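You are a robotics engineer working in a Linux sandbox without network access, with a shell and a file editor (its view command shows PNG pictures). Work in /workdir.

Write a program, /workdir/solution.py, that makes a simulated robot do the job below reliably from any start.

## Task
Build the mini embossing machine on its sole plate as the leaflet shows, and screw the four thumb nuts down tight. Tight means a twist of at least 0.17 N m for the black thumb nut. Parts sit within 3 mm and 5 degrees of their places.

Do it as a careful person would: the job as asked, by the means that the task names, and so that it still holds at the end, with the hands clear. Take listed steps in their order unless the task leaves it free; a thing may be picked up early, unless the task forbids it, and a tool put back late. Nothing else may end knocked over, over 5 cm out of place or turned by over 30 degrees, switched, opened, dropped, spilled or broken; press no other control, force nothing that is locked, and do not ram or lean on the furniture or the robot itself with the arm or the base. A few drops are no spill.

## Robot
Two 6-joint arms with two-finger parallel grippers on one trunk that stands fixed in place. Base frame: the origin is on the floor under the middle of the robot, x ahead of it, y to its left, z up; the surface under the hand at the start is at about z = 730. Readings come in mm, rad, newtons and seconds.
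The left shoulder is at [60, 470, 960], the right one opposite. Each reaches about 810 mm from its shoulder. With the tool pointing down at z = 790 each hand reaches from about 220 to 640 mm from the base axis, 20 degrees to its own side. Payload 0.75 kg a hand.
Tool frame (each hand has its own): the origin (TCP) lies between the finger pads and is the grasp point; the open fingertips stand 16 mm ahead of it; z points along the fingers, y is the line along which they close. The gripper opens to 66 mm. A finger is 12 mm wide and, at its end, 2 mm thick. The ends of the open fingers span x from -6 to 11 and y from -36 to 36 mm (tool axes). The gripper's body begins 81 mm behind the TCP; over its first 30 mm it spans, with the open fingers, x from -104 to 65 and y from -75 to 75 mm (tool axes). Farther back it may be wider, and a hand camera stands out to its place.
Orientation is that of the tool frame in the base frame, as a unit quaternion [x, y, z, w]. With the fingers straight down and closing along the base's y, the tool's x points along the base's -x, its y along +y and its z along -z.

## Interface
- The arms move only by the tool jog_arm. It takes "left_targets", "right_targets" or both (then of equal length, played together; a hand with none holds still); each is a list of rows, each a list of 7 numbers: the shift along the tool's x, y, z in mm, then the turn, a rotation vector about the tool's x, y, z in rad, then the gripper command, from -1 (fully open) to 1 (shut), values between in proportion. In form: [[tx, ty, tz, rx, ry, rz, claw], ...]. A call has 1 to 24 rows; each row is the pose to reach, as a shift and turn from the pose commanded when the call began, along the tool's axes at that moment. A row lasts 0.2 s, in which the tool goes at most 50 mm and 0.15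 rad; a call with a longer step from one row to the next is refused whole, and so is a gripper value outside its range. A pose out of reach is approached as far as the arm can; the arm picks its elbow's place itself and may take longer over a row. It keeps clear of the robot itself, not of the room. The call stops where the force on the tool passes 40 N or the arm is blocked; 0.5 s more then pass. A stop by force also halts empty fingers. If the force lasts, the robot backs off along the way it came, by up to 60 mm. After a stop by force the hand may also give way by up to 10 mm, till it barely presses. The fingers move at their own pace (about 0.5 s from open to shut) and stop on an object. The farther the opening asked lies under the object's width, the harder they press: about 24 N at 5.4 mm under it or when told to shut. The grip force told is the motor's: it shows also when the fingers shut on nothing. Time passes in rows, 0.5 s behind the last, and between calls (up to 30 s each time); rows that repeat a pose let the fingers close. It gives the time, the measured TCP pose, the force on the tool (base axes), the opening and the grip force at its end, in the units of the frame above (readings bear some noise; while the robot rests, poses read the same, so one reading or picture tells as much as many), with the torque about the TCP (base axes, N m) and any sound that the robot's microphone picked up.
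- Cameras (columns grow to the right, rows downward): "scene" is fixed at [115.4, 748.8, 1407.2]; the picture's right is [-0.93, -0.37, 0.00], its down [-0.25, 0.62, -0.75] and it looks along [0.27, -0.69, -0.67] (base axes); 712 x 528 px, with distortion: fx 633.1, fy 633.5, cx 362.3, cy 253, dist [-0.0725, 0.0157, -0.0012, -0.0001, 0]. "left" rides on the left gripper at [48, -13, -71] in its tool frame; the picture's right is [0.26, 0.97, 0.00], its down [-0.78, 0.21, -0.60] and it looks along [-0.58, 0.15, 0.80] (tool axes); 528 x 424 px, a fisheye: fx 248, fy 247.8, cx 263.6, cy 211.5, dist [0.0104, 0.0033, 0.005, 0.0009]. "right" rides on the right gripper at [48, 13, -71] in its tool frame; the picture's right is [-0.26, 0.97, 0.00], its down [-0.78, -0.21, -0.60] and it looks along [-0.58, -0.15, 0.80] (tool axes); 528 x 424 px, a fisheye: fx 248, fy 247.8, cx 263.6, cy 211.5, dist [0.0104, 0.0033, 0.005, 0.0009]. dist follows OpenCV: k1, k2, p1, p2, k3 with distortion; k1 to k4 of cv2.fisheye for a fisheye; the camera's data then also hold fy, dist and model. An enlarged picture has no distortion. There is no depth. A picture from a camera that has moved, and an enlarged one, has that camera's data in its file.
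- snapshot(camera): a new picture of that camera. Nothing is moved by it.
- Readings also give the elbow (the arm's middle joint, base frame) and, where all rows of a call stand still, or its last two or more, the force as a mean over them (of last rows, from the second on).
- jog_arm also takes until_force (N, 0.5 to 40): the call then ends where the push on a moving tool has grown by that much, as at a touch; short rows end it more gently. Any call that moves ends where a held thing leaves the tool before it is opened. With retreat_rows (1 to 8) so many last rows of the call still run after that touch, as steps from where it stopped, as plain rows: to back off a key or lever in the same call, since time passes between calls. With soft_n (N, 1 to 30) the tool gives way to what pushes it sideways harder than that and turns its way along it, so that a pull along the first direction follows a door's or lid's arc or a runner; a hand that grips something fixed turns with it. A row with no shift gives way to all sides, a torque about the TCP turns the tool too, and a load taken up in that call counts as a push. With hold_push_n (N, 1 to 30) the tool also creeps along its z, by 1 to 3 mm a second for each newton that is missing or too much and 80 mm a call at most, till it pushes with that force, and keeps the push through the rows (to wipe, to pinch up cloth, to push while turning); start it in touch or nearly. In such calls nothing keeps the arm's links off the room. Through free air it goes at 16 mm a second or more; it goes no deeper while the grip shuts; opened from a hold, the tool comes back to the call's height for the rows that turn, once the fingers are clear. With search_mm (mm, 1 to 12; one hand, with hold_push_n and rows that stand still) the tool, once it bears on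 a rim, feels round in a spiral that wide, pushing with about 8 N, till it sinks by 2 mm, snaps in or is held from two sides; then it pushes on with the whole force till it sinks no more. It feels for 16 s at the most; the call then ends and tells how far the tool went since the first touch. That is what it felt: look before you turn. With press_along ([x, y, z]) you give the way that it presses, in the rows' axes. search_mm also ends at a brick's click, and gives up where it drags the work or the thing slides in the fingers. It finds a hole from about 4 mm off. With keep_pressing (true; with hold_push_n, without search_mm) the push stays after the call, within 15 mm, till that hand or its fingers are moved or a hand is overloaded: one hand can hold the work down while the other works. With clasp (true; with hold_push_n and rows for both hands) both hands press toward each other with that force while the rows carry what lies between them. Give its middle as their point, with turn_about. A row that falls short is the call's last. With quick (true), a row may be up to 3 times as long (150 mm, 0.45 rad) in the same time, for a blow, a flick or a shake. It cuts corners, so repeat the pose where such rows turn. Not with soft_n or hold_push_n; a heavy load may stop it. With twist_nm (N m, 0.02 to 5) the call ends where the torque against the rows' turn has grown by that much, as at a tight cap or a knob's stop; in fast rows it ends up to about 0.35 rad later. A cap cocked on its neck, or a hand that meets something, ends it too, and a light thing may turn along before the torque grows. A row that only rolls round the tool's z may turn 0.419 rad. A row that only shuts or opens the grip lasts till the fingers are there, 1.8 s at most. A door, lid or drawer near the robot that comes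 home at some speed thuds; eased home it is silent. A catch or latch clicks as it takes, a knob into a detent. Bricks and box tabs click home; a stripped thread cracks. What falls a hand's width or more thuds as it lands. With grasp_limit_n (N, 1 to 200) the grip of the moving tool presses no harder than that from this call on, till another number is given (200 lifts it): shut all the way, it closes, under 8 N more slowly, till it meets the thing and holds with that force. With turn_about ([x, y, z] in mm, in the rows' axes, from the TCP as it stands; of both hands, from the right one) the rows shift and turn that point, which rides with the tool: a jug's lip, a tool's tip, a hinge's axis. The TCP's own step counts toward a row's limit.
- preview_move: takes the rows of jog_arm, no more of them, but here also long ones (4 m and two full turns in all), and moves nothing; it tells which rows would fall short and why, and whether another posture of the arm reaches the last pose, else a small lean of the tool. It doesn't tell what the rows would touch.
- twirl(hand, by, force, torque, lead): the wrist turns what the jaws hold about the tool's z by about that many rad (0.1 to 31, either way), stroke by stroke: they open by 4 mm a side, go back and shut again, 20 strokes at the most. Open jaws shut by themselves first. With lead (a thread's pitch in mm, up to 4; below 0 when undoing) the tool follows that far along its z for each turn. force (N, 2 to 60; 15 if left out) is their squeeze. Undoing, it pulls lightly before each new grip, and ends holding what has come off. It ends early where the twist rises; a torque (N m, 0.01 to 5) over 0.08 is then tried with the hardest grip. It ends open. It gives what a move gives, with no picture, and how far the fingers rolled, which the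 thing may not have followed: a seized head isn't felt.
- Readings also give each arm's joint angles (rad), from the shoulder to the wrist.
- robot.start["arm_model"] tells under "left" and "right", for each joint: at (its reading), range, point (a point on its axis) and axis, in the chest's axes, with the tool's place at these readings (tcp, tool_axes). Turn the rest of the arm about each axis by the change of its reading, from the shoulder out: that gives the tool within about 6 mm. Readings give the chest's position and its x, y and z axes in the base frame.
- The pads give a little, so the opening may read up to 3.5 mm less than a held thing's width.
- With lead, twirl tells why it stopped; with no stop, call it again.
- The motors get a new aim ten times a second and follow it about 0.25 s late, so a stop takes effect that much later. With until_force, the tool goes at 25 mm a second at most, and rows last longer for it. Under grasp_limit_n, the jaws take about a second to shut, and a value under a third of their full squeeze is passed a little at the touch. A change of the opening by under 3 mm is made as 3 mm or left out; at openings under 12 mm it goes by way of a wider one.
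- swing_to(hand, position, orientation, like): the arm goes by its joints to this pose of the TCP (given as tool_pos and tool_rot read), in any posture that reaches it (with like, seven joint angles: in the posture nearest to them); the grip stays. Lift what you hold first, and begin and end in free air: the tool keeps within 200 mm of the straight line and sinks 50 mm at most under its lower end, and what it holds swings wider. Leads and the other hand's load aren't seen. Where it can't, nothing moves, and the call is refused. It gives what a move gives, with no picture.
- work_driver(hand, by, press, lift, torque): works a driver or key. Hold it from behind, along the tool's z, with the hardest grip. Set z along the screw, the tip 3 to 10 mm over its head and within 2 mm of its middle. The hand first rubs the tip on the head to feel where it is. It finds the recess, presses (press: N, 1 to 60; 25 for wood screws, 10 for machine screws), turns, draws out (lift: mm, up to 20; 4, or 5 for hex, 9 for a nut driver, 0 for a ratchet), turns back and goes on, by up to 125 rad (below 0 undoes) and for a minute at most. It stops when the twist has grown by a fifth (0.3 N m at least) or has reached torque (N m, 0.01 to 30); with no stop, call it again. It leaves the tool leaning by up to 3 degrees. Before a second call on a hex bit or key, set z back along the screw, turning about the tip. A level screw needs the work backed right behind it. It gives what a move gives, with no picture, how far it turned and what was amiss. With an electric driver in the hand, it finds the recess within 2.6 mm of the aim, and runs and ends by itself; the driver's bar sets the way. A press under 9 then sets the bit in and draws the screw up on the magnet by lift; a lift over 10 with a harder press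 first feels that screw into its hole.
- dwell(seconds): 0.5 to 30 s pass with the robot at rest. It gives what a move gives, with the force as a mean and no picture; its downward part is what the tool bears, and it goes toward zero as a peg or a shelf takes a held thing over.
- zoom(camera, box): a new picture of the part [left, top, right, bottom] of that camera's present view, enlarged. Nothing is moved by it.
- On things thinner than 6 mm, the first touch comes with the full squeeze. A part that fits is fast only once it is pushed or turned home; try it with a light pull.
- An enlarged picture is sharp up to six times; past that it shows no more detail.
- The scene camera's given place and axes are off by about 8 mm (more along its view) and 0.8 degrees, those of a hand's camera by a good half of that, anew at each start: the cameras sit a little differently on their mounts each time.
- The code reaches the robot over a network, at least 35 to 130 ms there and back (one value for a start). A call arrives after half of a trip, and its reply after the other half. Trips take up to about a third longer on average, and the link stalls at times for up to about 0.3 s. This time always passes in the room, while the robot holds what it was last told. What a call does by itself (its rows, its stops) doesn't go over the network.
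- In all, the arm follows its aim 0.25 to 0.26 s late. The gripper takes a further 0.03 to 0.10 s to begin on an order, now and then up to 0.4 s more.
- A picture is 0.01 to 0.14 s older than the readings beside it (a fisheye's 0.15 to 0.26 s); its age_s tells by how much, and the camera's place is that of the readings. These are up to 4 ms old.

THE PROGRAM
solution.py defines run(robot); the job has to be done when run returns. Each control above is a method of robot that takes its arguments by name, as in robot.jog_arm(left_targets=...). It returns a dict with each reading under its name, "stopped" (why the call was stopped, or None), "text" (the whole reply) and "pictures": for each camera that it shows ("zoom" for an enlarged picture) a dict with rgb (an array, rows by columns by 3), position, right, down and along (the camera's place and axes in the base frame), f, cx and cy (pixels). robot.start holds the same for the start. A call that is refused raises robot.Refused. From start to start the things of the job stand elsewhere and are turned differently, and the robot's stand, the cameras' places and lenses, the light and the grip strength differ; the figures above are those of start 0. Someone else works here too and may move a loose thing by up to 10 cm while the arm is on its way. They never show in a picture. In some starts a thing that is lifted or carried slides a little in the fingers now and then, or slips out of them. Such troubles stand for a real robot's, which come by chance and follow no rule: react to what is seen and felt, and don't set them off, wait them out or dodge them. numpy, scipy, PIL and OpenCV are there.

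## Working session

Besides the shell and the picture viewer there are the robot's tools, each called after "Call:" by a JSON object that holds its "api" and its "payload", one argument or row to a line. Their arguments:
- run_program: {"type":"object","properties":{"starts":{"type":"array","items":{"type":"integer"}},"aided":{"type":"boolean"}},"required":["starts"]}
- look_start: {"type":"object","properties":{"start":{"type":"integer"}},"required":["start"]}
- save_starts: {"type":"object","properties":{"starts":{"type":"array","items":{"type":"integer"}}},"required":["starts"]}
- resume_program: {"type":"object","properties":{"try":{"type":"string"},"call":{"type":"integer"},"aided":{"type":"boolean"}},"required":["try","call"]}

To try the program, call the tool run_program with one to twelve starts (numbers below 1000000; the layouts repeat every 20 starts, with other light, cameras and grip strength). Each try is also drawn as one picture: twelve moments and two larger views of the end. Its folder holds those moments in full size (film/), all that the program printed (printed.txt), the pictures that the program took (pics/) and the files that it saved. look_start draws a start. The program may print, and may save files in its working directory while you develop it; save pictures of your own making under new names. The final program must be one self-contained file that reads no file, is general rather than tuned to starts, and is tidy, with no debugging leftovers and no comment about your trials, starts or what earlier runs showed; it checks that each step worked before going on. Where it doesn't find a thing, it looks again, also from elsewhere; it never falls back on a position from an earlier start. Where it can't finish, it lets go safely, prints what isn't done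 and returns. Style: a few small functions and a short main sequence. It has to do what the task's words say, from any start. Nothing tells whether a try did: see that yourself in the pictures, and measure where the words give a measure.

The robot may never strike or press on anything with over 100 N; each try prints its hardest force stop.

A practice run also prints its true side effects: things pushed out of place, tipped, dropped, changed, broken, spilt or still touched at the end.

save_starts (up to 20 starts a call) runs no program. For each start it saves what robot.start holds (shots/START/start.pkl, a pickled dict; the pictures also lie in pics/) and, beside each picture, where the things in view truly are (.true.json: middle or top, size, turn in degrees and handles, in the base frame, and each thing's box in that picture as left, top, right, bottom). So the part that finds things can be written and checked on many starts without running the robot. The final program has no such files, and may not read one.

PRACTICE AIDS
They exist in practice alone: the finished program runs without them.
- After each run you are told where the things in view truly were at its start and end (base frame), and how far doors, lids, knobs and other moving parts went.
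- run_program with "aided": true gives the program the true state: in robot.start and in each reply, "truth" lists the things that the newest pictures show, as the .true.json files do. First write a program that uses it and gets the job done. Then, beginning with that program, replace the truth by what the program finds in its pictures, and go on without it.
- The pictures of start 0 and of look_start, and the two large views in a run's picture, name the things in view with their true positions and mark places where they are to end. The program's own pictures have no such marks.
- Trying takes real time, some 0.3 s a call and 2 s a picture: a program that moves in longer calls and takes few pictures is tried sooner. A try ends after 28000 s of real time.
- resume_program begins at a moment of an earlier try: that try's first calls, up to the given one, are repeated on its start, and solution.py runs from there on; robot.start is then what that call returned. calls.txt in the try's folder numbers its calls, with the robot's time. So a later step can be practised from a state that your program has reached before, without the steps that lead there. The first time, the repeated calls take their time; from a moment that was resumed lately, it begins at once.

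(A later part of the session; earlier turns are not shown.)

```bash
cd /workdir && cat src/f_fitting.py src/g_bench.py
```

```text
Match = collections.namedtuple('Match', 'evidence share place')
LYING = np.diag([5, 5, .3, .002, .002, .15])
FREE = np.diag([5, 5, 8, .15, .15, .15])


def find_edges(picture, shape, place, reach):
    """For the shape's visible edge pieces: where they are, their normals and lengths in the picture,
    and how far off and how clear the best edge within reach (pixels) is."""
    index = shape.edges(apply(inv(place), picture.camera[:3, 3]))
    points = apply(place, shape.middles[index])
    pixels = picture.project(points)
    along = picture.project(points + shape.steps[index] @ place[:3, :3].T) - pixels
    good = picture.shows(points) & (norm(along, axis=1) > .5)
    if good.sum() < 8:
        return None
    points, pixels, along = points[good], pixels[good], along[good]
    normals, offsets = unit(along)[:, ::-1] * [1, -1], np.arange(-reach - 2, reach + 3)
    spots = (pixels[:, None, None] + normals[:, None, None] * offsets[:, None, None]
             + along[:, None, None] * np.linspace(-.4, .4, 5)[:, None]).astype(np.float32).reshape(len(points), -1, 2)
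    values = cv2.remap(picture.tones, spots, None, cv2.INTER_LINEAR, borderMode=cv2.BORDER_REPLICATE)
    values = values.reshape(len(points), -1, 5, 3).mean(2)
    rise = np.where(shape.thin[index[good], None], 3 * (values[:, 2:] + values[:, :-2] - 2 * values[:, 1:-1]).sum(2).clip(0),
                    norm(values[:, 2:] - values[:, :-2], axis=2))
    before, here, after = rise[:, :-2], rise[:, 1:-1], rise[:, 2:]
    peak = (here > before) & (here >= after)
    offsets = offsets[2:-2] + peak * .5 * (before - after) / np.minimum(before - 2 * here + after, -1e-6)
    clear = peak * np.tanh((here / .45) ** 2)
    best = np.arange(len(points)), (clear * here ** .25 * np.exp(-(offsets / reach) ** 2)).argmax(1)
    return points, normals, norm(along, axis=1), offsets[best], clear[best], shape.drawn[index[good]]


def fit(picture, shape, start, spread, reaches=(12, 8, 6, 4, 3, 3)):
    """Moves a shape from its start pose till its edges lie on the picture's. The spread (6 x n) holds the likely
    shifts and turns about the shape's middle, in world axes. Gives the pose and the share of edges borne out."""
    middle, moved, place = apply(start, shape.middle), np.zeros(spread.shape[1]), start
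    for reach in reaches:
        found = find_edges(picture, shape, place, reach)
        if found is None:
            return Match(-1e3, 0, start)
        points, normals, lengths, offsets, clear, drawn = found
        pixels = picture.project(points)
        slopes = np.stack([((picture.project(points + .1 * axis) - pixels) * normals).sum(1) * 10 for axis in (X, Y, Z)], 1)
        jacobian, step = np.c_[slopes, np.cross(points - apply(place, shape.middle), slopes)] @ spread, 0 * moved
        for _ in range(6):
            errors = offsets - jacobian @ step
            weight = clear * lengths.clip(max=12) / 12 / (1 + (errors / reach * 2.5) ** 2) ** 2 * (3 / reach) ** 2
            step += np.linalg.solve(jacobian.T * weight @ jacobian + np.eye(len(step)), jacobian.T * weight @ errors - moved - step)
        moved += step
        place = pose(middle + spread[:3] @ moved, spread[3:] @ moved) @ pose(-middle) @ start
    across, along = (abs(((pixels[:, None] - pixels) * way).sum(2)) for way in (normals, normals[:, ::-1] * [1, -1]))
    crowd = (np.exp(-(across / 2.5) ** 2) * (1 - along / lengths).clip(0)).sum(1)
    lengths = lengths / crowd * norm(middle - picture.camera[:3, 3]) / picture.focal[0]
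    borne = (clear * np.exp(-(errors / 2) ** 2)) @ lengths
    return Match(borne - np.where(drawn, .25, .4) @ lengths, borne / lengths.sum(), place)


def colour_maps(rgb, grey):
    """How well colours suit each paint, from 0 to 1, given the colour of the mat."""
    r, g, b = np.moveaxis(np.log((rgb + 4.) / (grey + 4.)), -1, 0)
    warmth, light = r - b, (r + g + b) / 3
    rules = {'teal': -warmth - .25, 'orange': np.minimum(warmth - .5, 2 * (r - g - .27)),
             'cream': np.minimum(.33 - abs(warmth - .08), light + .6), 'steel': .35 - abs(warmth),
             'black': np.minimum(.45 - abs(warmth), -.25 - light), 'wood': np.minimum(warmth - .17, light + .8)}
    return {name: np.clip(.5 + 5 * rule, 0, 1) for name, rule in rules.items()}


class Plan:
    """A picture redrawn as if from straight above."""

    def __init__(self, picture, middle, half, step):
        self.eye, self.step, self.corner = picture.camera[:3, 3], step, middle[:2] - half
        size = int(2 * half / step)
        self.spots = np.dstack([np.indices((size, size)).T * step + self.corner, np.zeros((size, size))])
        pixels = picture.project(self.spots).astype(np.float32)
        self.rgb = cv2.remap(blur(picture.rgb, max(.5, step * picture.focal[0] / self.eye[2] / 2.5)), pixels, None, cv2.INTER_LINEAR)
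        seen = picture.shows(self.spots[1::3, 1::3].reshape(-1, 3)).astype(np.float32)
        self.seen = cv2.resize(seen.reshape(int(len(seen) ** .5), -1), (size, size)) > .9
        self.edges = np.where(self.seen, edge_maps(self.rgb, 3), np.float32(.25))
        self.colours = colour_maps(blur(self.rgb.astype(np.float32), 1), picture.grey)

    def guesses(self, kind, count):
        """The poses at which the outline of a kind of part, seen from above, fits best."""
        found, size = [], len(self.rgb)
        for rest in kind.found_in:
            index = kind.shape.edges(apply(inv(rest), 1e4 * Z))
            points, steps = apply(rest, kind.shape.middles[index]), kind.shape.steps[index] @ rest[:3, :3].T
            height = np.median(points[:, 2])
            keep = (abs(points[:, 2] - height) < 8) & (norm(steps[:, :2], axis=1) > .7) & ~kind.shape.drawn[index]
            points, steps = points[keep], steps[keep]
            scale = self.eye[2] / (self.eye[2] - height + 5) / self.step
            reach = int(norm(points[:, :2], axis=1).max() * scale) + 2
            edges = [np.pad(edges, reach, constant_values=.25) for edges in self.edges]
            paint = np.pad(np.where(self.seen, self.colours[kind.colour], .5).astype(np.float32), reach, constant_values=.5)
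            best, yaws = np.zeros((size, size), np.float32), np.zeros((size, size))
            for yaw in np.arange(0, 180, 6 if reach * self.step > 25 else 20):
                turned, run = apply(spin(Z, yaw), points)[:, :2] * scale, apply(spin(Z, yaw), steps)
                bins = np.round(np.arctan2(run[:, 1], run[:, 0]) * 8 / np.pi).astype(int) % 8
                score = sum(edges[k][v:v + size, u:u + size] for k, (u, v) in zip(bins, turned.round().astype(int) + reach))
                inner = (turned[::4] * .6).round().astype(int) + reach
                score *= sum(paint[v:v + size, u:u + size] for u, v in inner) / len(inner) / len(bins)
                yaws[score > best], best = yaw, np.maximum(best, score)
            peaks = np.argwhere((best == cv2.dilate(best, np.ones((9, 9)))) & (best > .3) & self.seen)
            for v, u in sorted(peaks, key=lambda peak: -best[tuple(peak)])[:count]:
                spots = [self.eye + (self.spots[v, u] - self.eye) * (1 - (height + level) / self.eye[2]) - height * Z
                         for level in (0, TABLE)]
                spot = spots[int(ground(spots[0]) < 0)]
                found.append((best[v, u], pose(spot, np.radians(yaws[v, u]) * Z) @ rest))
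        return sorted(found, key=lambda guess: -guess[0])


def paint(picture, kind, place):
    """How well the colour at a pose suits a kind of part, from 0 to 1."""
    points = apply(place, (kind.shape.skin[::3] + kind.shape.middle * .25) / 1.25)
    pixels = picture.project(points)[picture.shows(points)].round().astype(int)
    colours = picture.rgb[pixels[:, 1], pixels[:, 0]]
    return colour_maps(colours, picture.grey)[kind.colour].mean() if len(colours) > len(points) / 3 else 0


def ways_to_lie(kind, rest, spot):
    """Poses in which a part may rest at a spot: flat on the mat or the table, or leaning off the board's edge."""
    inside, ways = np.r_[spot[:2] - BOARD[0], BOARD[1] - spot[:2]], [(0, ground(spot))]
    if abs(inside.min()) < 15 + norm(kind.shape.corners - kind.shape.middle, axis=1).max():
        ways = [(0, 0), *((tilt, TABLE) for tilt in (0, 12, 22, 32)[:4 if kind.tips else 1])]
    for tilt, level in ways:
        poses = combos(spin([-Y, X, Y, -X][inside.argmin()], tilt), spin(Z, np.arange(0, 360, 15 if kind is NUT else 5)), rest)
        sunk = apply(poses, kind.shape.corners)[..., 2].min(1) * (tilt > 0)
        yield from np.split(pose((level - sunk)[:, None] * Z) @ poses, 4)


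def sweep(picture, kind, spot, reach=14):
    """Slides the outline of a part, resting in each of its ways, over the picture near a spot. Gives the best poses."""
    shape, eye, pixel = kind.shape, picture.camera[:3, 3], picture.project(spot)
    shrink = (.8 if kind is NUT else 1.5) * picture.focal[0] / norm(spot - eye)
    small = cv2.resize(picture.rgb, None, fx=1 / shrink, fy=1 / shrink, interpolation=cv2.INTER_AREA)
    seen = picture.shows(picture.on_level((lattice(*map(range, small.shape[:2]))[:, ::-1] + .5) * shrink, spot[2]))
    painted = cv2.dilate(colour_maps(small, picture.grey)[kind.colour], np.ones((3, 3)))
    maps = np.pad((edge_maps(small, 2) * (.3 + .7 * painted) - .25) * seen.reshape(small.shape[:2]), [(0, 0)] + [(2 * reach + 1,) * 2] * 2)
    windows = np.lib.stride_tricks.sliding_window_view(maps, (2 * reach + 1,) * 2, axis=(1, 2))

    def slide(place):
        middle = apply(place, shape.middle)
        place = pose(picture.on_level(pixel, middle[2]) - middle) @ place
        index = shape.edges(apply(inv(place), eye))
        index = index[~shape.drawn[index] | (kind is NUT)]
        index = index[::len(index) // 70 + 1]
        a, b = (picture.project(apply(place, shape.middles[index] + k * shape.steps[index])) / shrink for k in (0, 1))
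        bins = np.round(np.arctan2(*(b - a).T[::-1]) * 8 / np.pi).astype(int) % 8
        u, v = (a.astype(int) + reach + 1).clip(0, np.array(windows.shape[2:0:-1]) - 1).T
        score = np.tensordot(norm(b - a, axis=1) / norm(b - a, axis=1).sum(), windows[bins, v, u], 1)
        shift = (np.array(np.unravel_index(score.argmax(), score.shape)[::-1]) - reach) * shrink
        return score.max(), pose(picture.on_level(pixel + shift, middle[2]) - picture.on_level(pixel, middle[2])) @ place

    for k, rest in enumerate(kind.found_in):
        found = [max(map(slide, poses), key=lambda entry: entry[0]) for poses in ways_to_lie(kind, rest, spot)]
        yield from (place for _, place in sorted(found, key=lambda entry: -entry[0])[:3 if k else 10])


def best_of(matches):
    return max(matches, key=lambda match: match.evidence)


def identify(picture, kind, spot, known=()):
    """The best match for a kind of part near a spot: lying flat in one of its ways, or else at a slant."""
    def refine(starts, spread):
        matches = [fit(picture, kind.shape, place, spread, (8, 6, 4, 3, 3)) for place in starts]
        return matches + [fit(picture, kind.shape, best_of(matches).place @ twin, spread, (5, 4, 3, 3)) for twin in kind.twins]

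    flat = refine([*known, *sweep(picture, kind, spot)], LYING)
    best = best_of(flat)
    if kind.tips:
        slanted = best_of(refine([match.place for match in sorted(flat, key=lambda match: -match.evidence)[:12]], FREE))
        best = slanted if slanted.evidence > best.evidence + .6 * len(kind.shape.middles) ** .5 else best
    known = any(norm(apply(place, kind.shape.middle) - apply(best.place, kind.shape.middle)) < 6 for place in known)
    colour = 1 if known else min(1, 1.5 * paint(picture, kind, best.place))
    return best._replace(share=best.share * colour * (1.1 if kind.colour == 'steel' else 1))


# ---------------------------------------------------------------- what stands where

CLEAR, SURE, LIKELY = .76, .69, .52
VIEWS = (-90, 90), (60, 110), (50, 330), (-100, 340)
MORE_VIEWS = (-20, 220), (-20, 440), (-170, 220), (0, 0), (110, 220), (-180, 30), (-150, 480), (80, 480), (-20, 580)
FARTHEST = 190
BOARD_RIM = Shape([prism(lattice(*BOARD.T), -1, 0)]).middles


class Part:
    def __init__(self, kind, place, share=1.):
        self.kind, self.place, self.share, self.stopping = kind, place, share, False
        self.middle, self.skin = apply(place, kind.shape.middle), apply(place, kind.shape.skin)
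        self.cells = set(map(tuple, np.round(self.skin[:, :2] / 5)))

    def overlaps(self, other):
        return len(self.cells & other.cells) > .4 * min(len(self.cells), len(other.cells))


def cradle(part):
    """Points on the wooden cradle of a roller that lies in one."""
    height = part.place[2, 3]
    if part.kind.colour != 'steel' or height < 18:
        return np.zeros((0, 3))
    across = np.cross(part.place[:3, 1], Z)
    points = lattice(range(-18, 19, 4), (-47, -42, -37, 37, 42, 47), np.arange(height + 6, 0, -5))
    return points @ [across, part.place[:3, 1], Z] + part.place[:3, 3] * [1, 1, 0]


def find_pegs(plan):
    """Points on the small wooden pegs that stand on the mat."""
    wood = (plan.colours['wood'] > .5) & plan.seen
    _, _, stats, centres = cv2.connectedComponentsWithStats(wood.astype(np.uint8))
    spots = np.insert(centres[(stats[:, cv2.CC_STAT_AREA] > 3) & (stats[:, 2:4].max(1) < 10)] * plan.step + plan.corner, 2, 0, axis=1)
    spots += (plan.eye - spots) * 5 / plan.eye[2]
    spots = spots[(ground(spots + 6) == 0) & (ground(spots - 6) == 0) & (norm(spots - plan.eye, axis=1) < 1.35 * plan.eye[2])]
    return (spots[:, None] * [1, 1, 0] + prism(ring(3, 6), 3, 7)).reshape(-1, 3)


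class Bench:
    """The arms, the loose parts, the parts that are built in, and what else is in the way."""

    def __init__(self, robot):
        self.arms = Arm(robot, 'left'), Arm(robot, 'right')
        self.sightings, self.built, self.pegs, self.cradles = [], [], np.zeros((0, 3)), np.zeros((0, 3))
        self.lost_at, self.attempt = np.zeros(2), None

    def use(self, arm):
        """Makes room for an arm."""
        self.arms[arm is self.arms[0]].park()
        return arm

    def note_mishap(self):
        """Makes the posture of the last attempt less welcome."""
        if self.attempt:
            arm, tool = self.attempt
            arm.mishaps.append(arm.solve(tool))
        self.attempt = None

    def obstacles(self, without=None):
        parts = [part.skin for part in self.loose + self.built if part is not without]
        return np.vstack([PLATE.skin, BOARD_RIM, self.pegs, self.cradles, *parts]).astype(np.float32)

    def close_up(self, arm, point, span=150):
        """An enlarged picture that knows what the machine hides in it."""
        picture = arm.zoom(point, span)
        if norm(point[:2]) < 180:
            picture.blockers += [(PLATE, np.eye(4)), *((part.kind.shape, part.place) for part in self.built)]
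        return picture

    @property
    def loose(self):
        """The best sightings that go together. The roller with the crank comes first, as it holds the plain one's shape."""
        ranked, parts = sorted(self.sightings, key=lambda part: -part.share), []
        for part in [part for part in ranked if part.kind is CRANKED][:1] + ranked:
            if sum(other.kind is part.kind for other in parts + self.built) < part.kind.count and not any(map(part.overlaps, parts)):
                parts.append(part)
        return parts

    def forget(self, part):
        self.sightings = [other for other in self.sightings if not other.overlaps(part)]
        self.lost_at = part.middle[:2]

    def missing(self, kind, share=SURE):
        return kind.count - sum(part.kind is kind and part.share > share for part in self.loose + self.built)

    def doubts(self, kind):
        """Sightings of a kind that a second look may bear out."""
        parts = [part for part in self.loose if part.share > SURE]
        known = len(parts)
        for part in sorted(self.sightings, key=lambda part: -part.share):
            if part.kind is kind and not any(map(part.overlaps, parts)):
                parts.append(part)
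        return parts[known:known + 3]

    def scan(self, spot, kinds=KINDS, unlike=False):
        """Looks down on a spot and notes the pegs and the parts of these kinds around it."""
        arm = self.use(self.arms[int(spot[1] < 0)])
        if not arm.view([*spot, 0], 270, unlike=[arm.joints] * unlike):
            return
        picture = arm.look()
        plan = Plan(picture, np.array([*spot, 0]), 190, 1.6)
        self.pegs = np.vstack([self.pegs, find_pegs(plan)])
        for kind in kinds:
            tried = [part for part in self.loose if part.share > CLEAR and part.kind is not PLAIN]
            if not self.missing(kind, CLEAR):
                continue
            guesses = [Part(kind, place) for score, place in plan.guesses(kind, 5) if score > .44]
            for guess in [part for part in self.doubts(kind) if norm(part.middle[:2] - spot) < 60] + guesses:
                if not on_plate(guess.middle) and guess.middle[0] < FARTHEST and not any(map(guess.overlaps, tried)):
                    match = identify(self.close_up(arm, guess.middle, 90 if kind is NUT else 170), kind, guess.middle)
                    tried.append(guess)
                    if match.share > LIKELY:
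                        self.sightings.append(Part(kind, match.place, match.share))

    def find(self, kind):
        """The loose parts of a kind; while some are missing, it looks round, from where one was last lost outward."""
        spots = sorted(((x, sign * y) for x, y in VIEWS + MORE_VIEWS for sign in (1, -1)), key=lambda spot: norm(spot - self.lost_at))
        for spot in [self.lost_at] * self.lost_at.any().item() + [part.middle[:2] for part in self.doubts(kind)] + spots:
            if not self.missing(kind):
                break
            self.scan(spot, [kind], unlike=True)
        found = [part for part in self.loose if part.kind is kind]
        if not found:
            raise Trouble(f'no {kind.name} is to be seen')
        return found

    def survey(self):
        for arm, sign in zip(self.arms, (1, -1)):
            calibrate(self.use(arm))
            for x, y in VIEWS:
                self.scan((x, sign * y))
        for kind in KINDS:
            self.find(kind)
        self.cradles = np.vstack([cradle(part) for part in self.loose])
```

```bash
cd /workdir && cat src/h_planning.py
```

```text
# ---------------------------------------------------------------- planning

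EXTRA_MOVE = 4
FIRST_TURN = 60
STROKE_OPENING = 38
PAD = TIP - 5 * Z
MISHAP_RANGE = np.array([.2, .3, .4, .6, .4, .6])
SKEWS = np.vstack([0 * Z, *(sign * angle * np.eye(3) for sign in (-1, 1) for angle in (9, 18, 27, 38, 50))])
Hold = collections.namedtuple('Hold', 'tool opening place seat')


def clearance(tool, opening, points):
    """How far the hand is from the nearest of the points; below zero where it meets them."""
    local = apply(inv(tool).astype(np.float32), points)
    x, y, back = abs(local[:, 0] - TIP[0]), abs(local[:, 1]) - opening / 2, TIP[2] - local[:, 2]
    fingers = np.max([-back, x - np.minimum(4.5 + .35 * back, 29), .115 * back - y, y - np.minimum(2 + .49 * back, 28.5)], 0)
    body = local[back > 65]
    return min(fingers.min(initial=99), np.maximum(HAND_BOXES[:, :1] - body, body - HAND_BOXES[:, 1:]).max(2).min(initial=99))


@functools.cache
def usable_grasps(kind):
    """The grasps in which only the pads touch the part, their widths, and a toll for being off its middle."""
    skin, pads = kind.shape.skin.astype(np.float32), apply(kind.grasps, PAD[None])[:, 0]
    good = np.array([clearance(grasp, min(width + 8, OPEN), skin) > 2.5 for grasp, width in zip(kind.grasps, kind.widths)])
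    tolls = (norm(pads - kind.shape.middle * (kind is not CRANKED), axis=1) / 40) ** 2 + kind.tolls
    return kind.grasps[good], kind.widths[good], tolls[good]


def awkwardness(arm, ways, leeway=0):
    """What it costs an arm to take its tool through a few poses, for many such ways at once.
    Postures in which something went wrong before cost more."""
    joints, slack = arm.solve(ways), arm.slack(ways).min(0) + .03 * leeway
    smooth = abs(np.diff(joints, axis=0)).max((0, -1)) < 1.2
    toll = sum(3 * np.exp(-(((joints[0] - mishap) / MISHAP_RANGE) ** 2).sum(-1)) for mishap in arm.mishaps)
    return np.where(smooth & (slack > 0), .15 / (slack.clip(0) + .05) + toll, np.inf)


def bites(tool, width, skin):
    """Whether both pads find a part as they shut."""
    local = apply(inv(tool), skin)
    across = local[(abs(local[:, 0] - TIP[0]) < 5) & (local[:, 2] < TIP[2] - 3), 1]
    return len(across) > 0 and np.ptp(across) > width - 1


class Placement:
    """A place for a part, as poses that all do, with what each grasp costs each arm in each of them.
    The ways are further poses that the part must be able to take. Obstacles are checked only on demand.
    Where the poses are askew to a part, it is the pads' middle that stays where it would be on that part."""

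    def __init__(self, arms, ways, grasps, obstacles, spares, toll=0, askew_to=None, seats=None, leeway=0):
        self.poses, (self.grasps, self.widths, _), self.spares, self.seats = ways[0], grasps, spares, seats
        self.askew_to, self.leeway = askew_to, leeway
        self.obstacles = obstacles[norm(obstacles[:, :2] - self.poses[:, :2, 3].mean(0), axis=1) < 280]
        self.backdrop = max(162, self.poses[0, 0, 3] + 50)
        unskewed = self.poses if askew_to is None else np.resize(askew_to.place @ askew_to.kind.same, self.poses.shape)
        self.shifts = (unskewed - self.poses)[:, :3] @ (self.grasps @ np.r_[PAD, 1]).T
        heights = (self.poses[:, None, 2:3] @ self.grasps)[:, :, 0]
        n, g = np.nonzero(heights[..., 2] < .05 + .1 * leeway)
        lowest = (heights[n, g, :3] @ hand_corners(self.widths.min()).T).min(1) + heights[n, g, 3] + self.shifts[n, 2, g]
        n, g = (index[lowest + leeway > ground(self.poses[:, :3, 3]).min()] for index in (n, g))
        posture = 3 * (1 + heights[n, g, 2]) + .5 * (-heights[n, g, 0]).clip(0) + np.broadcast_to(toll, len(self.poses))[n]
        tools = np.array(ways)[:, n] @ self.grasps[g]
        tools[..., :3, 3] += self.shifts[n, :, g]
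        self.costs = np.full((len(arms), len(self.grasps), len(self.poses)), np.inf, np.float32)
        self.costs[:, g, n] = [awkwardness(arm, tools, leeway) + posture for arm in arms]
        self.best, self.holds = self.costs.min(2), {}

    def room(self, tool, opening):
        corners = apply(tool, hand_corners(opening))
        room = min(1 + 1.5 * (corners[:, 2] - ground(corners)).min(), (self.backdrop + .3 * corners[:, 2] - corners[:, 0]).min(), 9)
        if room + self.leeway > 1:
            room = min(room, clearance(tool, opening, self.obstacles[self.obstacles[:, 2] > corners[:, 2].min() - 9]))
        return room + self.leeway

    def hold(self, arm, g):
        """An arm's best hold with a grasp, now with the obstacles taken into its cost."""
        while np.isfinite(self.best[arm, g]) and (g, n := self.costs[arm, g].argmin()) not in self.holds:
            place = pose(self.shifts[n, :, g]) @ self.poses[n]
            tool = place @ self.grasps[g]
            room, opening = max(((self.room(tool, opening), opening) for opening in np.minimum(self.widths[g] + self.spares, OPEN)),
                                key=lambda entry: entry[0])
            works = room > 1 and (self.askew_to is None or bites(tool, self.widths[g], self.askew_to.skin))
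            self.costs[:, g, n] += 8 / (room + 1) - .8 if works else np.inf
            self.holds[g, n] = Hold(tool, opening, place, None if self.seats is None else self.seats[n])
            self.best[:, g] = self.costs[:, g].min(1)
        return self.holds.get((g, self.costs[arm, g].argmin()))


def entry_height(kind):
    """The height from which a part goes straight down to its seat."""
    return ROD_TOP + 12 + 11 * (kind.colour == 'steel')


def rise_of(part):
    """How far a part has to go straight up to be free."""
    return max(entry_height(part.kind) - part.place[2, 3], 10) if on_plate(part.middle) else 50


def lying(arms, part, grasps, obstacles, skewed=False, leeway=0):
    """Where a part lies. Fingers that come at a skew turn it as they shut, most readily about an upright axis."""
    kind, skews = part.kind, SKEWS if skewed else SKEWS[:1]
    poses = combos(part.place, pose(turn=np.radians(skews)), kind.same)
    toll = np.repeat(norm(skews, axis=1) / 5 - abs(skews @ part.place[2, :3]) / 10, len(kind.same))
    return Placement(arms, [poses, pose(rise_of(part) * Z) @ poses], grasps, np.vstack([obstacles, part.skin], dtype=np.float32),
                     np.array([10, 18, 28, 42][:4 if skewed else 2]), toll, part if skewed else None, leeway=leeway)


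def seated(arms, kind, seats, grasps, obstacles, leeway=0):
    """Seats in the machine. Where the hand can't go all the way, the part may be let go a little higher."""
    lifts = np.array([lift for lift in kind.lifts if lift == kind.lifts[0] or seats[0][2, 3] + lift < ROD_TOP - 10])
    poses = combos(pose(np.outer(lifts, Z)), seats, kind.same)
    ways = [poses, pose((entry_height(kind) - poses[:, 2, 3:]) * Z) @ poses]
    if kind is NUT:
        ways += [poses @ spin(Z, -FIRST_TURN * share) for share in (.5, 1)]
    toll = np.repeat((lifts - lifts[0]) / kind.lifts[-1] * 6, len(poses) // len(lifts))
    seats = combos([np.eye(4)] * len(lifts), seats, kind.same)
    return Placement(arms, ways, grasps, obstacles, np.array([6]), toll, seats=seats, leeway=leeway)


def stopovers(arms, kind, grasps, obstacles):
    """Free places on the mat in front of the plate, where a part can be set down and taken anew."""
    tree, spots = KDTree(obstacles[obstacles[:, 2] > 1, :2]), lattice(range(-145, -115, 7), range(-140, 141, 10), (0,))
    room, found = tree.query(spots[:, :2])[0].clip(max=60) - abs(spots[:, 1]) / 10, []
    for _ in range(2):
        spot = spots[room.argmax()]
        room[norm(spots - spot, axis=1) < 50] = -np.inf
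        for rest, yaw in itertools.product(kind.rests, range(0, 360, 30)):
            poses = pose(spot, np.radians(yaw) * Z) @ rest @ kind.same
            skin = apply(poses[0], kind.shape.skin)
            if tree.query(skin[:, :2])[0].min() > 10 and not any(gap(poses, other.poses[0])[0].min() + gap(poses, other.poses[0])[1].min() < 1 for other in found):
                found.append(Placement(arms, [poses, pose(50 * Z) @ poses], grasps, obstacles, np.array([14]), 2 * (skin[:, 2].max() > 60)))
    return found


def route(start, goal, stops, tolls):
    """The cheapest way from one placement to another, by two stops at most: its cost, and its first arm, grasp and placement."""
    places = [goal, *stops]
    for _ in range(1000):
        costs, known = np.array([place.best for place in places]) + tolls, sum(len(place.holds) for place in [start, *places])
        onward = [np.r_[0, np.full(len(stops), np.inf)]]
        for _ in range(2):
            arriving = (costs + onward[-1][:, None, None]).min(0)
            onward.append(np.r_[0, (costs[1:] + arriving).min((1, 2)) + EXTRA_MOVE])
        here, leaving, legs = start, start.best + tolls, []
        for rest in onward[::-1]:
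            totals = (leaving + costs + rest[:, None, None]).reshape(len(places), -1)
            k = totals.min(1).argmin()
            options = [divmod(index, len(tolls)) for index in np.argsort(totals[k])[:25] if np.isfinite(totals[k, index])]
            if not options:
                return np.inf, None, None, None
            legs.append((totals[k].min(), *options[0], places[k]))
            for option in options:
                if places[k].hold(*option) and np.isfinite(places[k].best[option]):
                    here.hold(*option)
            here, leaving = places[k], costs[k]
            if here is goal:
                break
        if known == sum(len(place.holds) for place in [start, *places]):
            return legs[0]
    return np.inf, None, None, None


def plan_pick(bench, part, seats):
    """The arm, hold, grasp and width with which to take a part toward a seat, and whether it goes there directly; or None.
    It tries the direct way first, then stopovers, then skewed pinches, and last of all less room for the hand."""
    kind, obstacles, grasps = part.kind, bench.obstacles(without=part), usable_grasps(part.kind)
    arms, stops = bench.arms, []
    for tries, enough in enumerate((2 * EXTRA_MOVE, 5 * EXTRA_MOVE, 8 * EXTRA_MOVE, np.inf)):
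        leeway = 1.5 * (tries == 3)
        if tries in (0, 3):
            goal = seated(arms, kind, seats, grasps, obstacles, leeway / 2)
        if tries == 1:
            stops = stopovers(arms, kind, grasps, obstacles)
        else:
            start = lying(arms, part, grasps, obstacles, tries > 1 and kind.tips, leeway)
        cost, arm, g, place = route(start, goal, stops, grasps[2])
        if cost < enough:
            break
    bench.dev = cost, place and place.hold(arm, g), place and grasps[1][g]  # DEV
    return place and (bench.arms[arm], start.hold(arm, g), grasps[0][g], grasps[1][g], place is goal)


def plan_put(bench, arm, kind, held, seats, direct):
    """The hold in which to let go of a part that the hand has in this pose: at a seat, at a stopover, or None."""
    obstacles, index = bench.obstacles(), bench.arms.index(arm)
    grasps = inv(held)[None], np.array([arm.width + .5]), np.array([5.])
    goal = seated(bench.arms, kind, seats, grasps, obstacles, leeway=1)
    hold = goal.hold(index, 0)
    if goal.best[index, 0] < (4 if direct else 1) * EXTRA_MOVE:
        return hold
    grasps = tuple(map(np.concatenate, zip(grasps, usable_grasps(kind))))
    hand = types.SimpleNamespace(best=np.full((2, len(grasps[0])), np.inf), holds={}, hold=lambda *_: None)
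    hand.best[index, 0] = 0
    place = route(hand, seated(bench.arms, kind, seats, grasps, obstacles), stopovers(bench.arms, kind, grasps, obstacles), grasps[2])[3]
    return place and place.hold(index, 0)


def way_in(arm, hold, obstacles):
    """The clearest way into a hold: a pose over it where the hand can open wide, and the pose straight below that
    from which the hand goes along its fingers."""
    def merit(back):
        near = hold.tool @ pose(-back * Z)
        way = np.vstack([line(hold.tool, near)[::3], pose(np.outer(range(0, 100, 8), Z)) @ near])
        return arm.slack(way[:-6]).min() > 0, min(3, *(clearance(tool, hold.opening, obstacles) for tool in way))
    obstacles = obstacles[norm(obstacles[:, :2] - hold.tool[:2, 3], axis=1) < 280]
    near = hold.tool @ pose(-max((10, 20, 0, 35, 50), key=merit) * Z)
    above = [arm.raised(near, by) for by in range(40, 160, 10)]
    return next((tool for tool in above if clearance(tool, OPEN, obstacles) > 8), above[-1]), near


def plan_stroke(bench, seat):
    """The arm that turns a nut farthest in one stroke, with little lean, and its poses along that stroke."""
    grasps, widths, tolls = (values[usable_grasps(NUT)[1] > 20] for values in usable_grasps(NUT))
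    obstacles = bench.obstacles()
    obstacles = obstacles[(obstacles[:, 2] > 99) & (norm(obstacles[:, :2] - seat[:2, 3], axis=1) > 14)]
    turns, options = seat @ spin(Z, -np.arange(0, 360, 5)), []
    for grasp, toll in zip(grasps[grasps[:, 2, 2] < -.55], tolls[grasps[:, 2, 2] < -.55]):
        tools = turns @ grasp
        for arm in bench.arms:
            good = np.isfinite(awkwardness(arm, np.array([tools, np.roll(tools, -1, 0), pose(30 * Z) @ tools]))) & (arm.slack(tools) > .04)
            good[good] = [clearance(tool, STROKE_OPENING, obstacles) > 3 for tool in tools[good]]
            runs = np.array([np.r_[np.roll(good, -first)[:42], False].argmin() for first in range(72)])
            first = np.where(runs == runs.max(), np.roll(arm.slack(tools), -runs.max() // 2), -9).argmax()
            options.append((runs.max() * (1 - .1 * toll) * (-grasp[2, 2]) ** .7, arm, np.roll(tools, -first, 0)[:runs.max()]))
    merit, arm, tools = max(options, key=lambda option: option[0])
    if merit < 4:
        raise Trouble('no arm can turn the nut')
    return arm, tools
```

```bash
cd /workdir && cat src/i_moves.py src/j_main.py
```

```text
# ---------------------------------------------------------------- moving parts

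NEAR_REACHES = 20, 14, 10, 7, 5, 3, 3
NUT_TURNS, NUT_TWIST = 5.8, .22


def span(kind):
    """How many mm a close picture of a part should take in."""
    return 1.15 * norm(np.ptp(kind.shape.corners, axis=0)) + 25


def nearest(kind, place, like):
    """Of the poses that look the same as a place, the one nearest to another."""
    places = place @ kind.same
    place = places[gap(like, places)[1].argmin()]
    return place @ pose(turn=kind.axis * vector(inv(place) @ like)[3:])


def confirm(bench, arm, part):
    """Looks closely at a part. Gives it as it truly lies, if that is about where it was seen."""
    kind = part.kind
    arm.look()
    picture = bench.close_up(arm, part.middle, span(kind) + 20)
    if on_plate(part.middle):
        match = fit(picture, kind.shape, part.place, FREE / 3)
    else:
        match = identify(picture, kind, part.middle, [part.place])
    seen = Part(kind, nearest(kind, match.place, part.place))
    bench.forget(part)
    if match.share > LIKELY and norm(seen.middle - part.middle) < 6 and gap(seen.place, part.place)[1] < 10:
        return seen
    if match.share > SURE:
        bench.sightings.append(seen)
    raise Trouble(f'the {kind.name} is not where it was seen')


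def withdraw(bench, arm, opening, part):
    """Lets go of a part and takes the hand away."""
    arm.load = np.zeros((0, 3))
    arm.grip(opening)
    above, near = way_in(arm, Hold(arm.tool, opening, None, None), np.vstack([bench.obstacles(), part.skin], dtype=np.float32))
    if arm.insist(arm.solve(np.vstack([line(arm.tool, near), line(near, above)])), pace=12):
        arm.grip(OPEN)


def lower(arm, tool):
    """Goes straight down to a pose in stages, the first one short. False if it sticks."""
    drop = arm.tool[2, 3] - tool[2, 3]
    for height in [*np.arange(drop - 11, 5, -18), 0]:
        stage = pose(height * Z) @ tool
        if not arm.move(stage, pace=6) or arm.tool[2, 3] - stage[2, 3] > 4.5:
            return False
    return arm.settle(tool, within=1, tries=1)


class Carry:
    """A part in a hand, from its picking up on."""

    def __init__(self, bench, part, seats):
        self.bench, self.kind = bench, part.kind
        plan = plan_pick(bench, part, seats)
        if plan is None:
            bench.forget(part)
            raise Trouble(f'no grasp takes the {part.kind.name} to its seat')
        self.arm, hold, self.grasp, self.width, self.direct = plan
        bench.attempt = self.arm, hold.tool
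        above, near = way_in(self.arm, hold, bench.obstacles())
        bench.use(self.arm).travel(above)
        seen = confirm(bench, self.arm, part)
        shift = seen.place @ inv(part.place)
        self.origin = Hold(shift @ hold.tool, hold.opening, shift @ hold.place, None)
        self.seize(seen, shift @ near)

    def seize(self, part, near):
        arm, (tool, opening, place, _) = self.arm, self.origin
        arm.opening, as_it_lay = opening, nearest(self.kind, part.place, place)
        if arm.move(pose(15 * Z) @ near, pace=20) and arm.settle(pose(15 * Z) @ near, within=1.2, tries=2) and arm.follow(
                arm.solve(np.vstack([line(arm.tool, near), line(near, tool)])), pace=7) and arm.settle(tool, within=1.2, tries=3):
            arm.grip(0)
        if arm.opening or not -3.5 < arm.width - self.width < 3.5 + .4 * gap(as_it_lay, place)[1]:
            withdraw(self.bench, arm, opening, part)
            raise Trouble(f'the fingers missed the {self.kind.name}')
        guesses = [self.squared(inv(arm.tool) @ place), inv(arm.tool) @ as_it_lay]
        arm.load = apply(guesses[0], self.kind.shape.corners)
        arm.insist(arm.solve(line(arm.tool, arm.raised(tool, rise_of(part)))), pace=12)
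        self.measure(guesses)

    def squared(self, held):
        """A pose in the hand, with the pinched faces brought flat onto the pads."""
        held = pose(PAD, np.cross((held @ self.grasp)[:3, 1], Y)) @ pose(-PAD) @ held
        return pose(-apply(held @ self.grasp, PAD) * Y) @ held

    def check(self):
        if self.arm.width < self.width - 4:
            self.arm.load, self.bench.lost_at = np.zeros((0, 3)), self.arm.tool[:2, 3]
            self.arm.grip(OPEN)
            raise Trouble(f'the {self.kind.name} slipped out of the fingers')

    def measure(self, guesses):
        """Finds how the part sits between the fingers: square to them, unless it is plainly not."""
        self.check()
        arm, shape = self.arm, self.kind.shape
        picture = self.bench.close_up(arm, apply(arm.tool @ guesses[0], shape.middle), span(self.kind))
        axes = np.kron(np.eye(2), arm.tool[:3, :3])
        slips = combos(pose([0 * Z, 6 * Z]), pose(PAD), spin(Y, np.array([0, -14, 14])), pose(-PAD), guesses)
        match = best_of(fit(picture, shape, arm.tool @ guess, axes * [4, .7, 4, .03, .15, .03], NEAR_REACHES) for guess in slips)
        self.held = inv(arm.tool) @ match.place
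        if gap(self.held, self.squared(self.held))[1] < 4:
            match = fit(picture, shape, arm.tool @ self.squared(self.held), axes * [2, .7, 2, .006, .1, .012], NEAR_REACHES[3:])
            self.held = inv(arm.tool) @ match.place
        arm.load = apply(self.held, shape.corners)

    def bring_over(self, seats):
        """Carries the part to over a seat or a stopover. Gives the hold in which to let go."""
        for _ in range(4):
            hold = plan_put(self.bench, self.arm, self.kind, self.held, seats, self.direct)
            if hold is None:
                raise Trouble(f'the {self.kind.name} is not held in a way that gets it to its seat')
            planned, self.direct, self.bench.attempt = self.held, hold.seat is not None, (self.arm, hold.tool)
            self.arm.travel(pose(rise_of(Part(self.kind, hold.place)) * Z) @ hold.tool)
            self.arm.look()
            self.measure([planned])
            distance, angle = gap(planned, self.held)
            if distance < 2.5 and angle < 4:
                break
        return hold._replace(tool=hold.place @ inv(self.held))

    def insert(self, hold):
        """Brings the part down into its seat, by feel where it sticks. False if it has not gone in."""
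        arm, kind = self.arm, self.kind
        mouth = pose((kind.rim + 4 - hold.place[2, 3]) * Z) @ hold.tool
        arm.move(pose(3 * Z) @ mouth, pace=15)
        arm.settle(mouth, within=.7)
        down = lower(arm, hold.tool)
        if kind is NUT or down and hold.place[2, 3] < kind.rim - 5:
            return down
        self.check()
        arm.feel_down()
        self.measure([self.held])
        place = arm.tool @ self.held
        return place[2, 3] < kind.rim - 3.5 and norm(place[:2, 3] - hold.place[:2, 3]) < 4 and tilt(kind, place, hold.place) < 8

    def set_down(self, seats):
        """Brings the part down at a seat or a stopover, and gives that hold."""
        for _ in range(6):
            hold = self.bring_over(seats)
            if hold.seat is None:
                self.arm.move(pose(14 * Z) @ hold.tool, pace=15)
                self.arm.settle(pose(11 * Z) @ hold.tool, within=2)
            if lower(self.arm, hold.tool) if hold.seat is None else self.insert(hold):
                self.check()
                return hold
            self.bench.note_mishap()
            self.arm.move(pose(rise_of(Part(self.kind, hold.place)) * Z) @ hold.tool, pace=12)
            self.measure([self.held])
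        raise Trouble(f'the {self.kind.name} does not go down')

    def put_back(self):
        tool, opening, place, _ = self.origin
        part = Part(self.kind, place)
        self.arm.travel(pose(rise_of(part) * Z) @ tool)
        lower(self.arm, tool)
        withdraw(self.bench, self.arm, opening, part)
        self.bench.sightings.append(part)

    def start_thread(self, hold):
        """Turns a nut onto its rod, as far as the wrist goes in one stroke."""
        tools = pose(-Z) @ hold.place @ spin(Z, -np.arange(0, 2 * FIRST_TURN + 1, 5)) @ inv(self.held)
        reach = np.r_[np.isfinite(awkwardness(self.arm, np.array([tools[:-1], tools[1:]]))), False]
        self.arm.follow(self.arm.solve(tools[:FIRST_TURN // 5 + 1 + reach[FIRST_TURN // 5:].argmin()]))


def tilt(kind, place, like):
    return gap(nearest(kind, place, like), like)[1]


def is_seated(kind, place, seat):
    offset = apply(place, kind.shape.middle) - apply(seat, kind.shape.middle)
    if kind is NUT:
        return norm(offset[:2]) < 3 and offset[2] < 10 and place[2, 2] > .97
    if kind is CRANKED:
        return norm(place[:3, 3] - seat[:3, 3]) < 3 and place[1, 1] > np.cos(np.radians(4.5))
    return norm(offset) < 3 and tilt(kind, place, seat) < 4.5


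def inspect(bench, arm, kind, seat):
    """The best match for a part that was let go at or over a seat, from nearby or else from above.
    One view tells the distance poorly, so the seat has a say in that."""
    middle, matches, views = apply(seat, kind.shape.middle), [], []
    for again in range(3):
        if again:
            arm.view(middle, 200, unlike=views)
        views.append(arm.joints)
        arm.look()
        picture = bench.close_up(arm, middle, span(kind) + 20)
        heights = [height for height in (0, 4, 8, 16, 24, 32, 44, 56, 70) if seat[2, 3] + height < kind.rim + 15]
        match = best_of(fit(picture, kind.shape, pose(height * Z) @ seat, FREE / 2, NEAR_REACHES[1:]) for height in heights)
        sight = middle - picture.camera[:3, 3]
        share = np.clip((middle - apply(match.place, kind.shape.middle)) @ sight / (sight @ sight), -.01, .01)
        matches.append(match._replace(place=pose(share * sight) @ match.place))
        if match.share > LIKELY and is_seated(kind, matches[-1].place, seat):
            return matches[-1]
    return best_of(matches)


def screw_down(bench, seat, height):
    """Turns a nut that stands so high over its seat, stroke by stroke, till it resists in two strokes running.
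    Gives the arm, whether the nut resisted, and the turns made."""
    arm, stroke = plan_stroke(bench, seat)
    middle = reached = len(stroke) // 2
    hold = Hold(pose(height * Z) @ stroke[middle], STROKE_OPENING, None, None)
    above, near = way_in(arm, hold, bench.obstacles())
    bench.use(arm).travel(above)
    arm.look()
    arm.opening = STROKE_OPENING
    arm.insist(arm.solve(np.vstack([line(arm.tool, near), line(near, hold.tool)])), pace=10)
    turns, stops = 0, 0
    while turns < height + 2.5 and stops < 2:
        tools = pose(max(height - turns, 0) * Z) @ stroke
        arm.opening = STROKE_OPENING
        arm.insist(arm.solve(tools[reached::-1]))
        arm.settle(tools[0], within=2, tries=2)
        arm.opening = 0
        arm.follow(arm.solve(tools), twist_nm=NUT_TWIST)
        reached = gap(arm.tool, tools)[1].argmin()
        turns, stops = turns + max(reached, 4) / 72, (stops + 1) * ('torque' in (arm.stopped or ''))
        if abs(arm.width - 23) > 3:
            break
    arm.opening = STROKE_OPENING
    arm.insist(arm.solve(tools[np.linspace(reached, middle, 22).astype(int)]))
    withdraw(bench, arm, STROKE_OPENING, Part(NUT, seat))
    return arm, stops == 2, turns


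def tighten(bench, seat):
    """Screws a nut down till it resists and is seen to be low."""
    height = NUT_TURNS
    for _ in range(3):
        arm, resists, turns = screw_down(bench, seat, height)
        match = inspect(bench, arm, NUT, seat)
        height = np.clip(match.place[2, 3] - seat[2, 3] - .5, 0, height) if match.share > LIKELY else max(height - turns, 0)
        if resists and height < 2:
            return
    print('A thumb nut may not be tight.')


def move_part(bench, kind, seats):
    """One move of the outermost loose part of a kind: into a seat, or to a stopover on its way there."""
    carry = Carry(bench, max(bench.find(kind), key=lambda part: (part.share > SURE, part.stopping, abs(part.middle[1]))), seats)
    arm = carry.arm
    try:
        hold = carry.set_down(seats)
    except Trouble:
        carry.check()
        carry.put_back()
        raise
    if kind is NUT and hold.seat is not None:
        carry.start_thread(hold)
    part = Part(kind, hold.place if hold.seat is None else arm.tool @ carry.held)
    withdraw(bench, arm, hold.opening, part)
    if hold.seat is None:
        part.stopping = True
        bench.sightings.append(part)
        return
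    match = inspect(bench, arm, kind, hold.seat)
    if match.share > LIKELY and is_seated(kind, match.place, hold.seat):
        bench.built.append(Part(kind, hold.seat))
        if kind is NUT:
            tighten(bench, hold.seat)
        return
    bench.lost_at = part.middle[:2]
    if match.share > LIKELY:
        bench.sightings.append(Part(kind, match.place))
    raise Trouble(f'the {kind.name} does not sit in its place')


def build_in(bench, kind, seats):
    """Brings parts of a kind to these seats."""
    for _ in range(8 * len(seats) + 1):
        free = [seat for seat in seats if all(norm(apply(seat, kind.shape.middle) - part.middle) > 3 for part in bench.built)]
        if not free:
            return
        try:
            move_part(bench, kind, free)
        except Trouble as trouble:
            bench.note_mishap()
            print(f'Trying again: {trouble}.')
    raise Trouble(f'the {kind.name} could not be built in')


def run(robot):
    bench = Bench(robot)
    try:
        bench.survey()
        for kind, seats in LEAFLET:
            build_in(bench, kind, seats)
    except (Trouble, robot.Refused) as trouble:
        left = [kind.name for kind in KINDS if sum(part.kind is kind for part in bench.built) < kind.count]
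        print(f'Stopped: {trouble}. Not built in: {", ".join(left)}.')
    for arm in bench.arms:
        arm.park()
```

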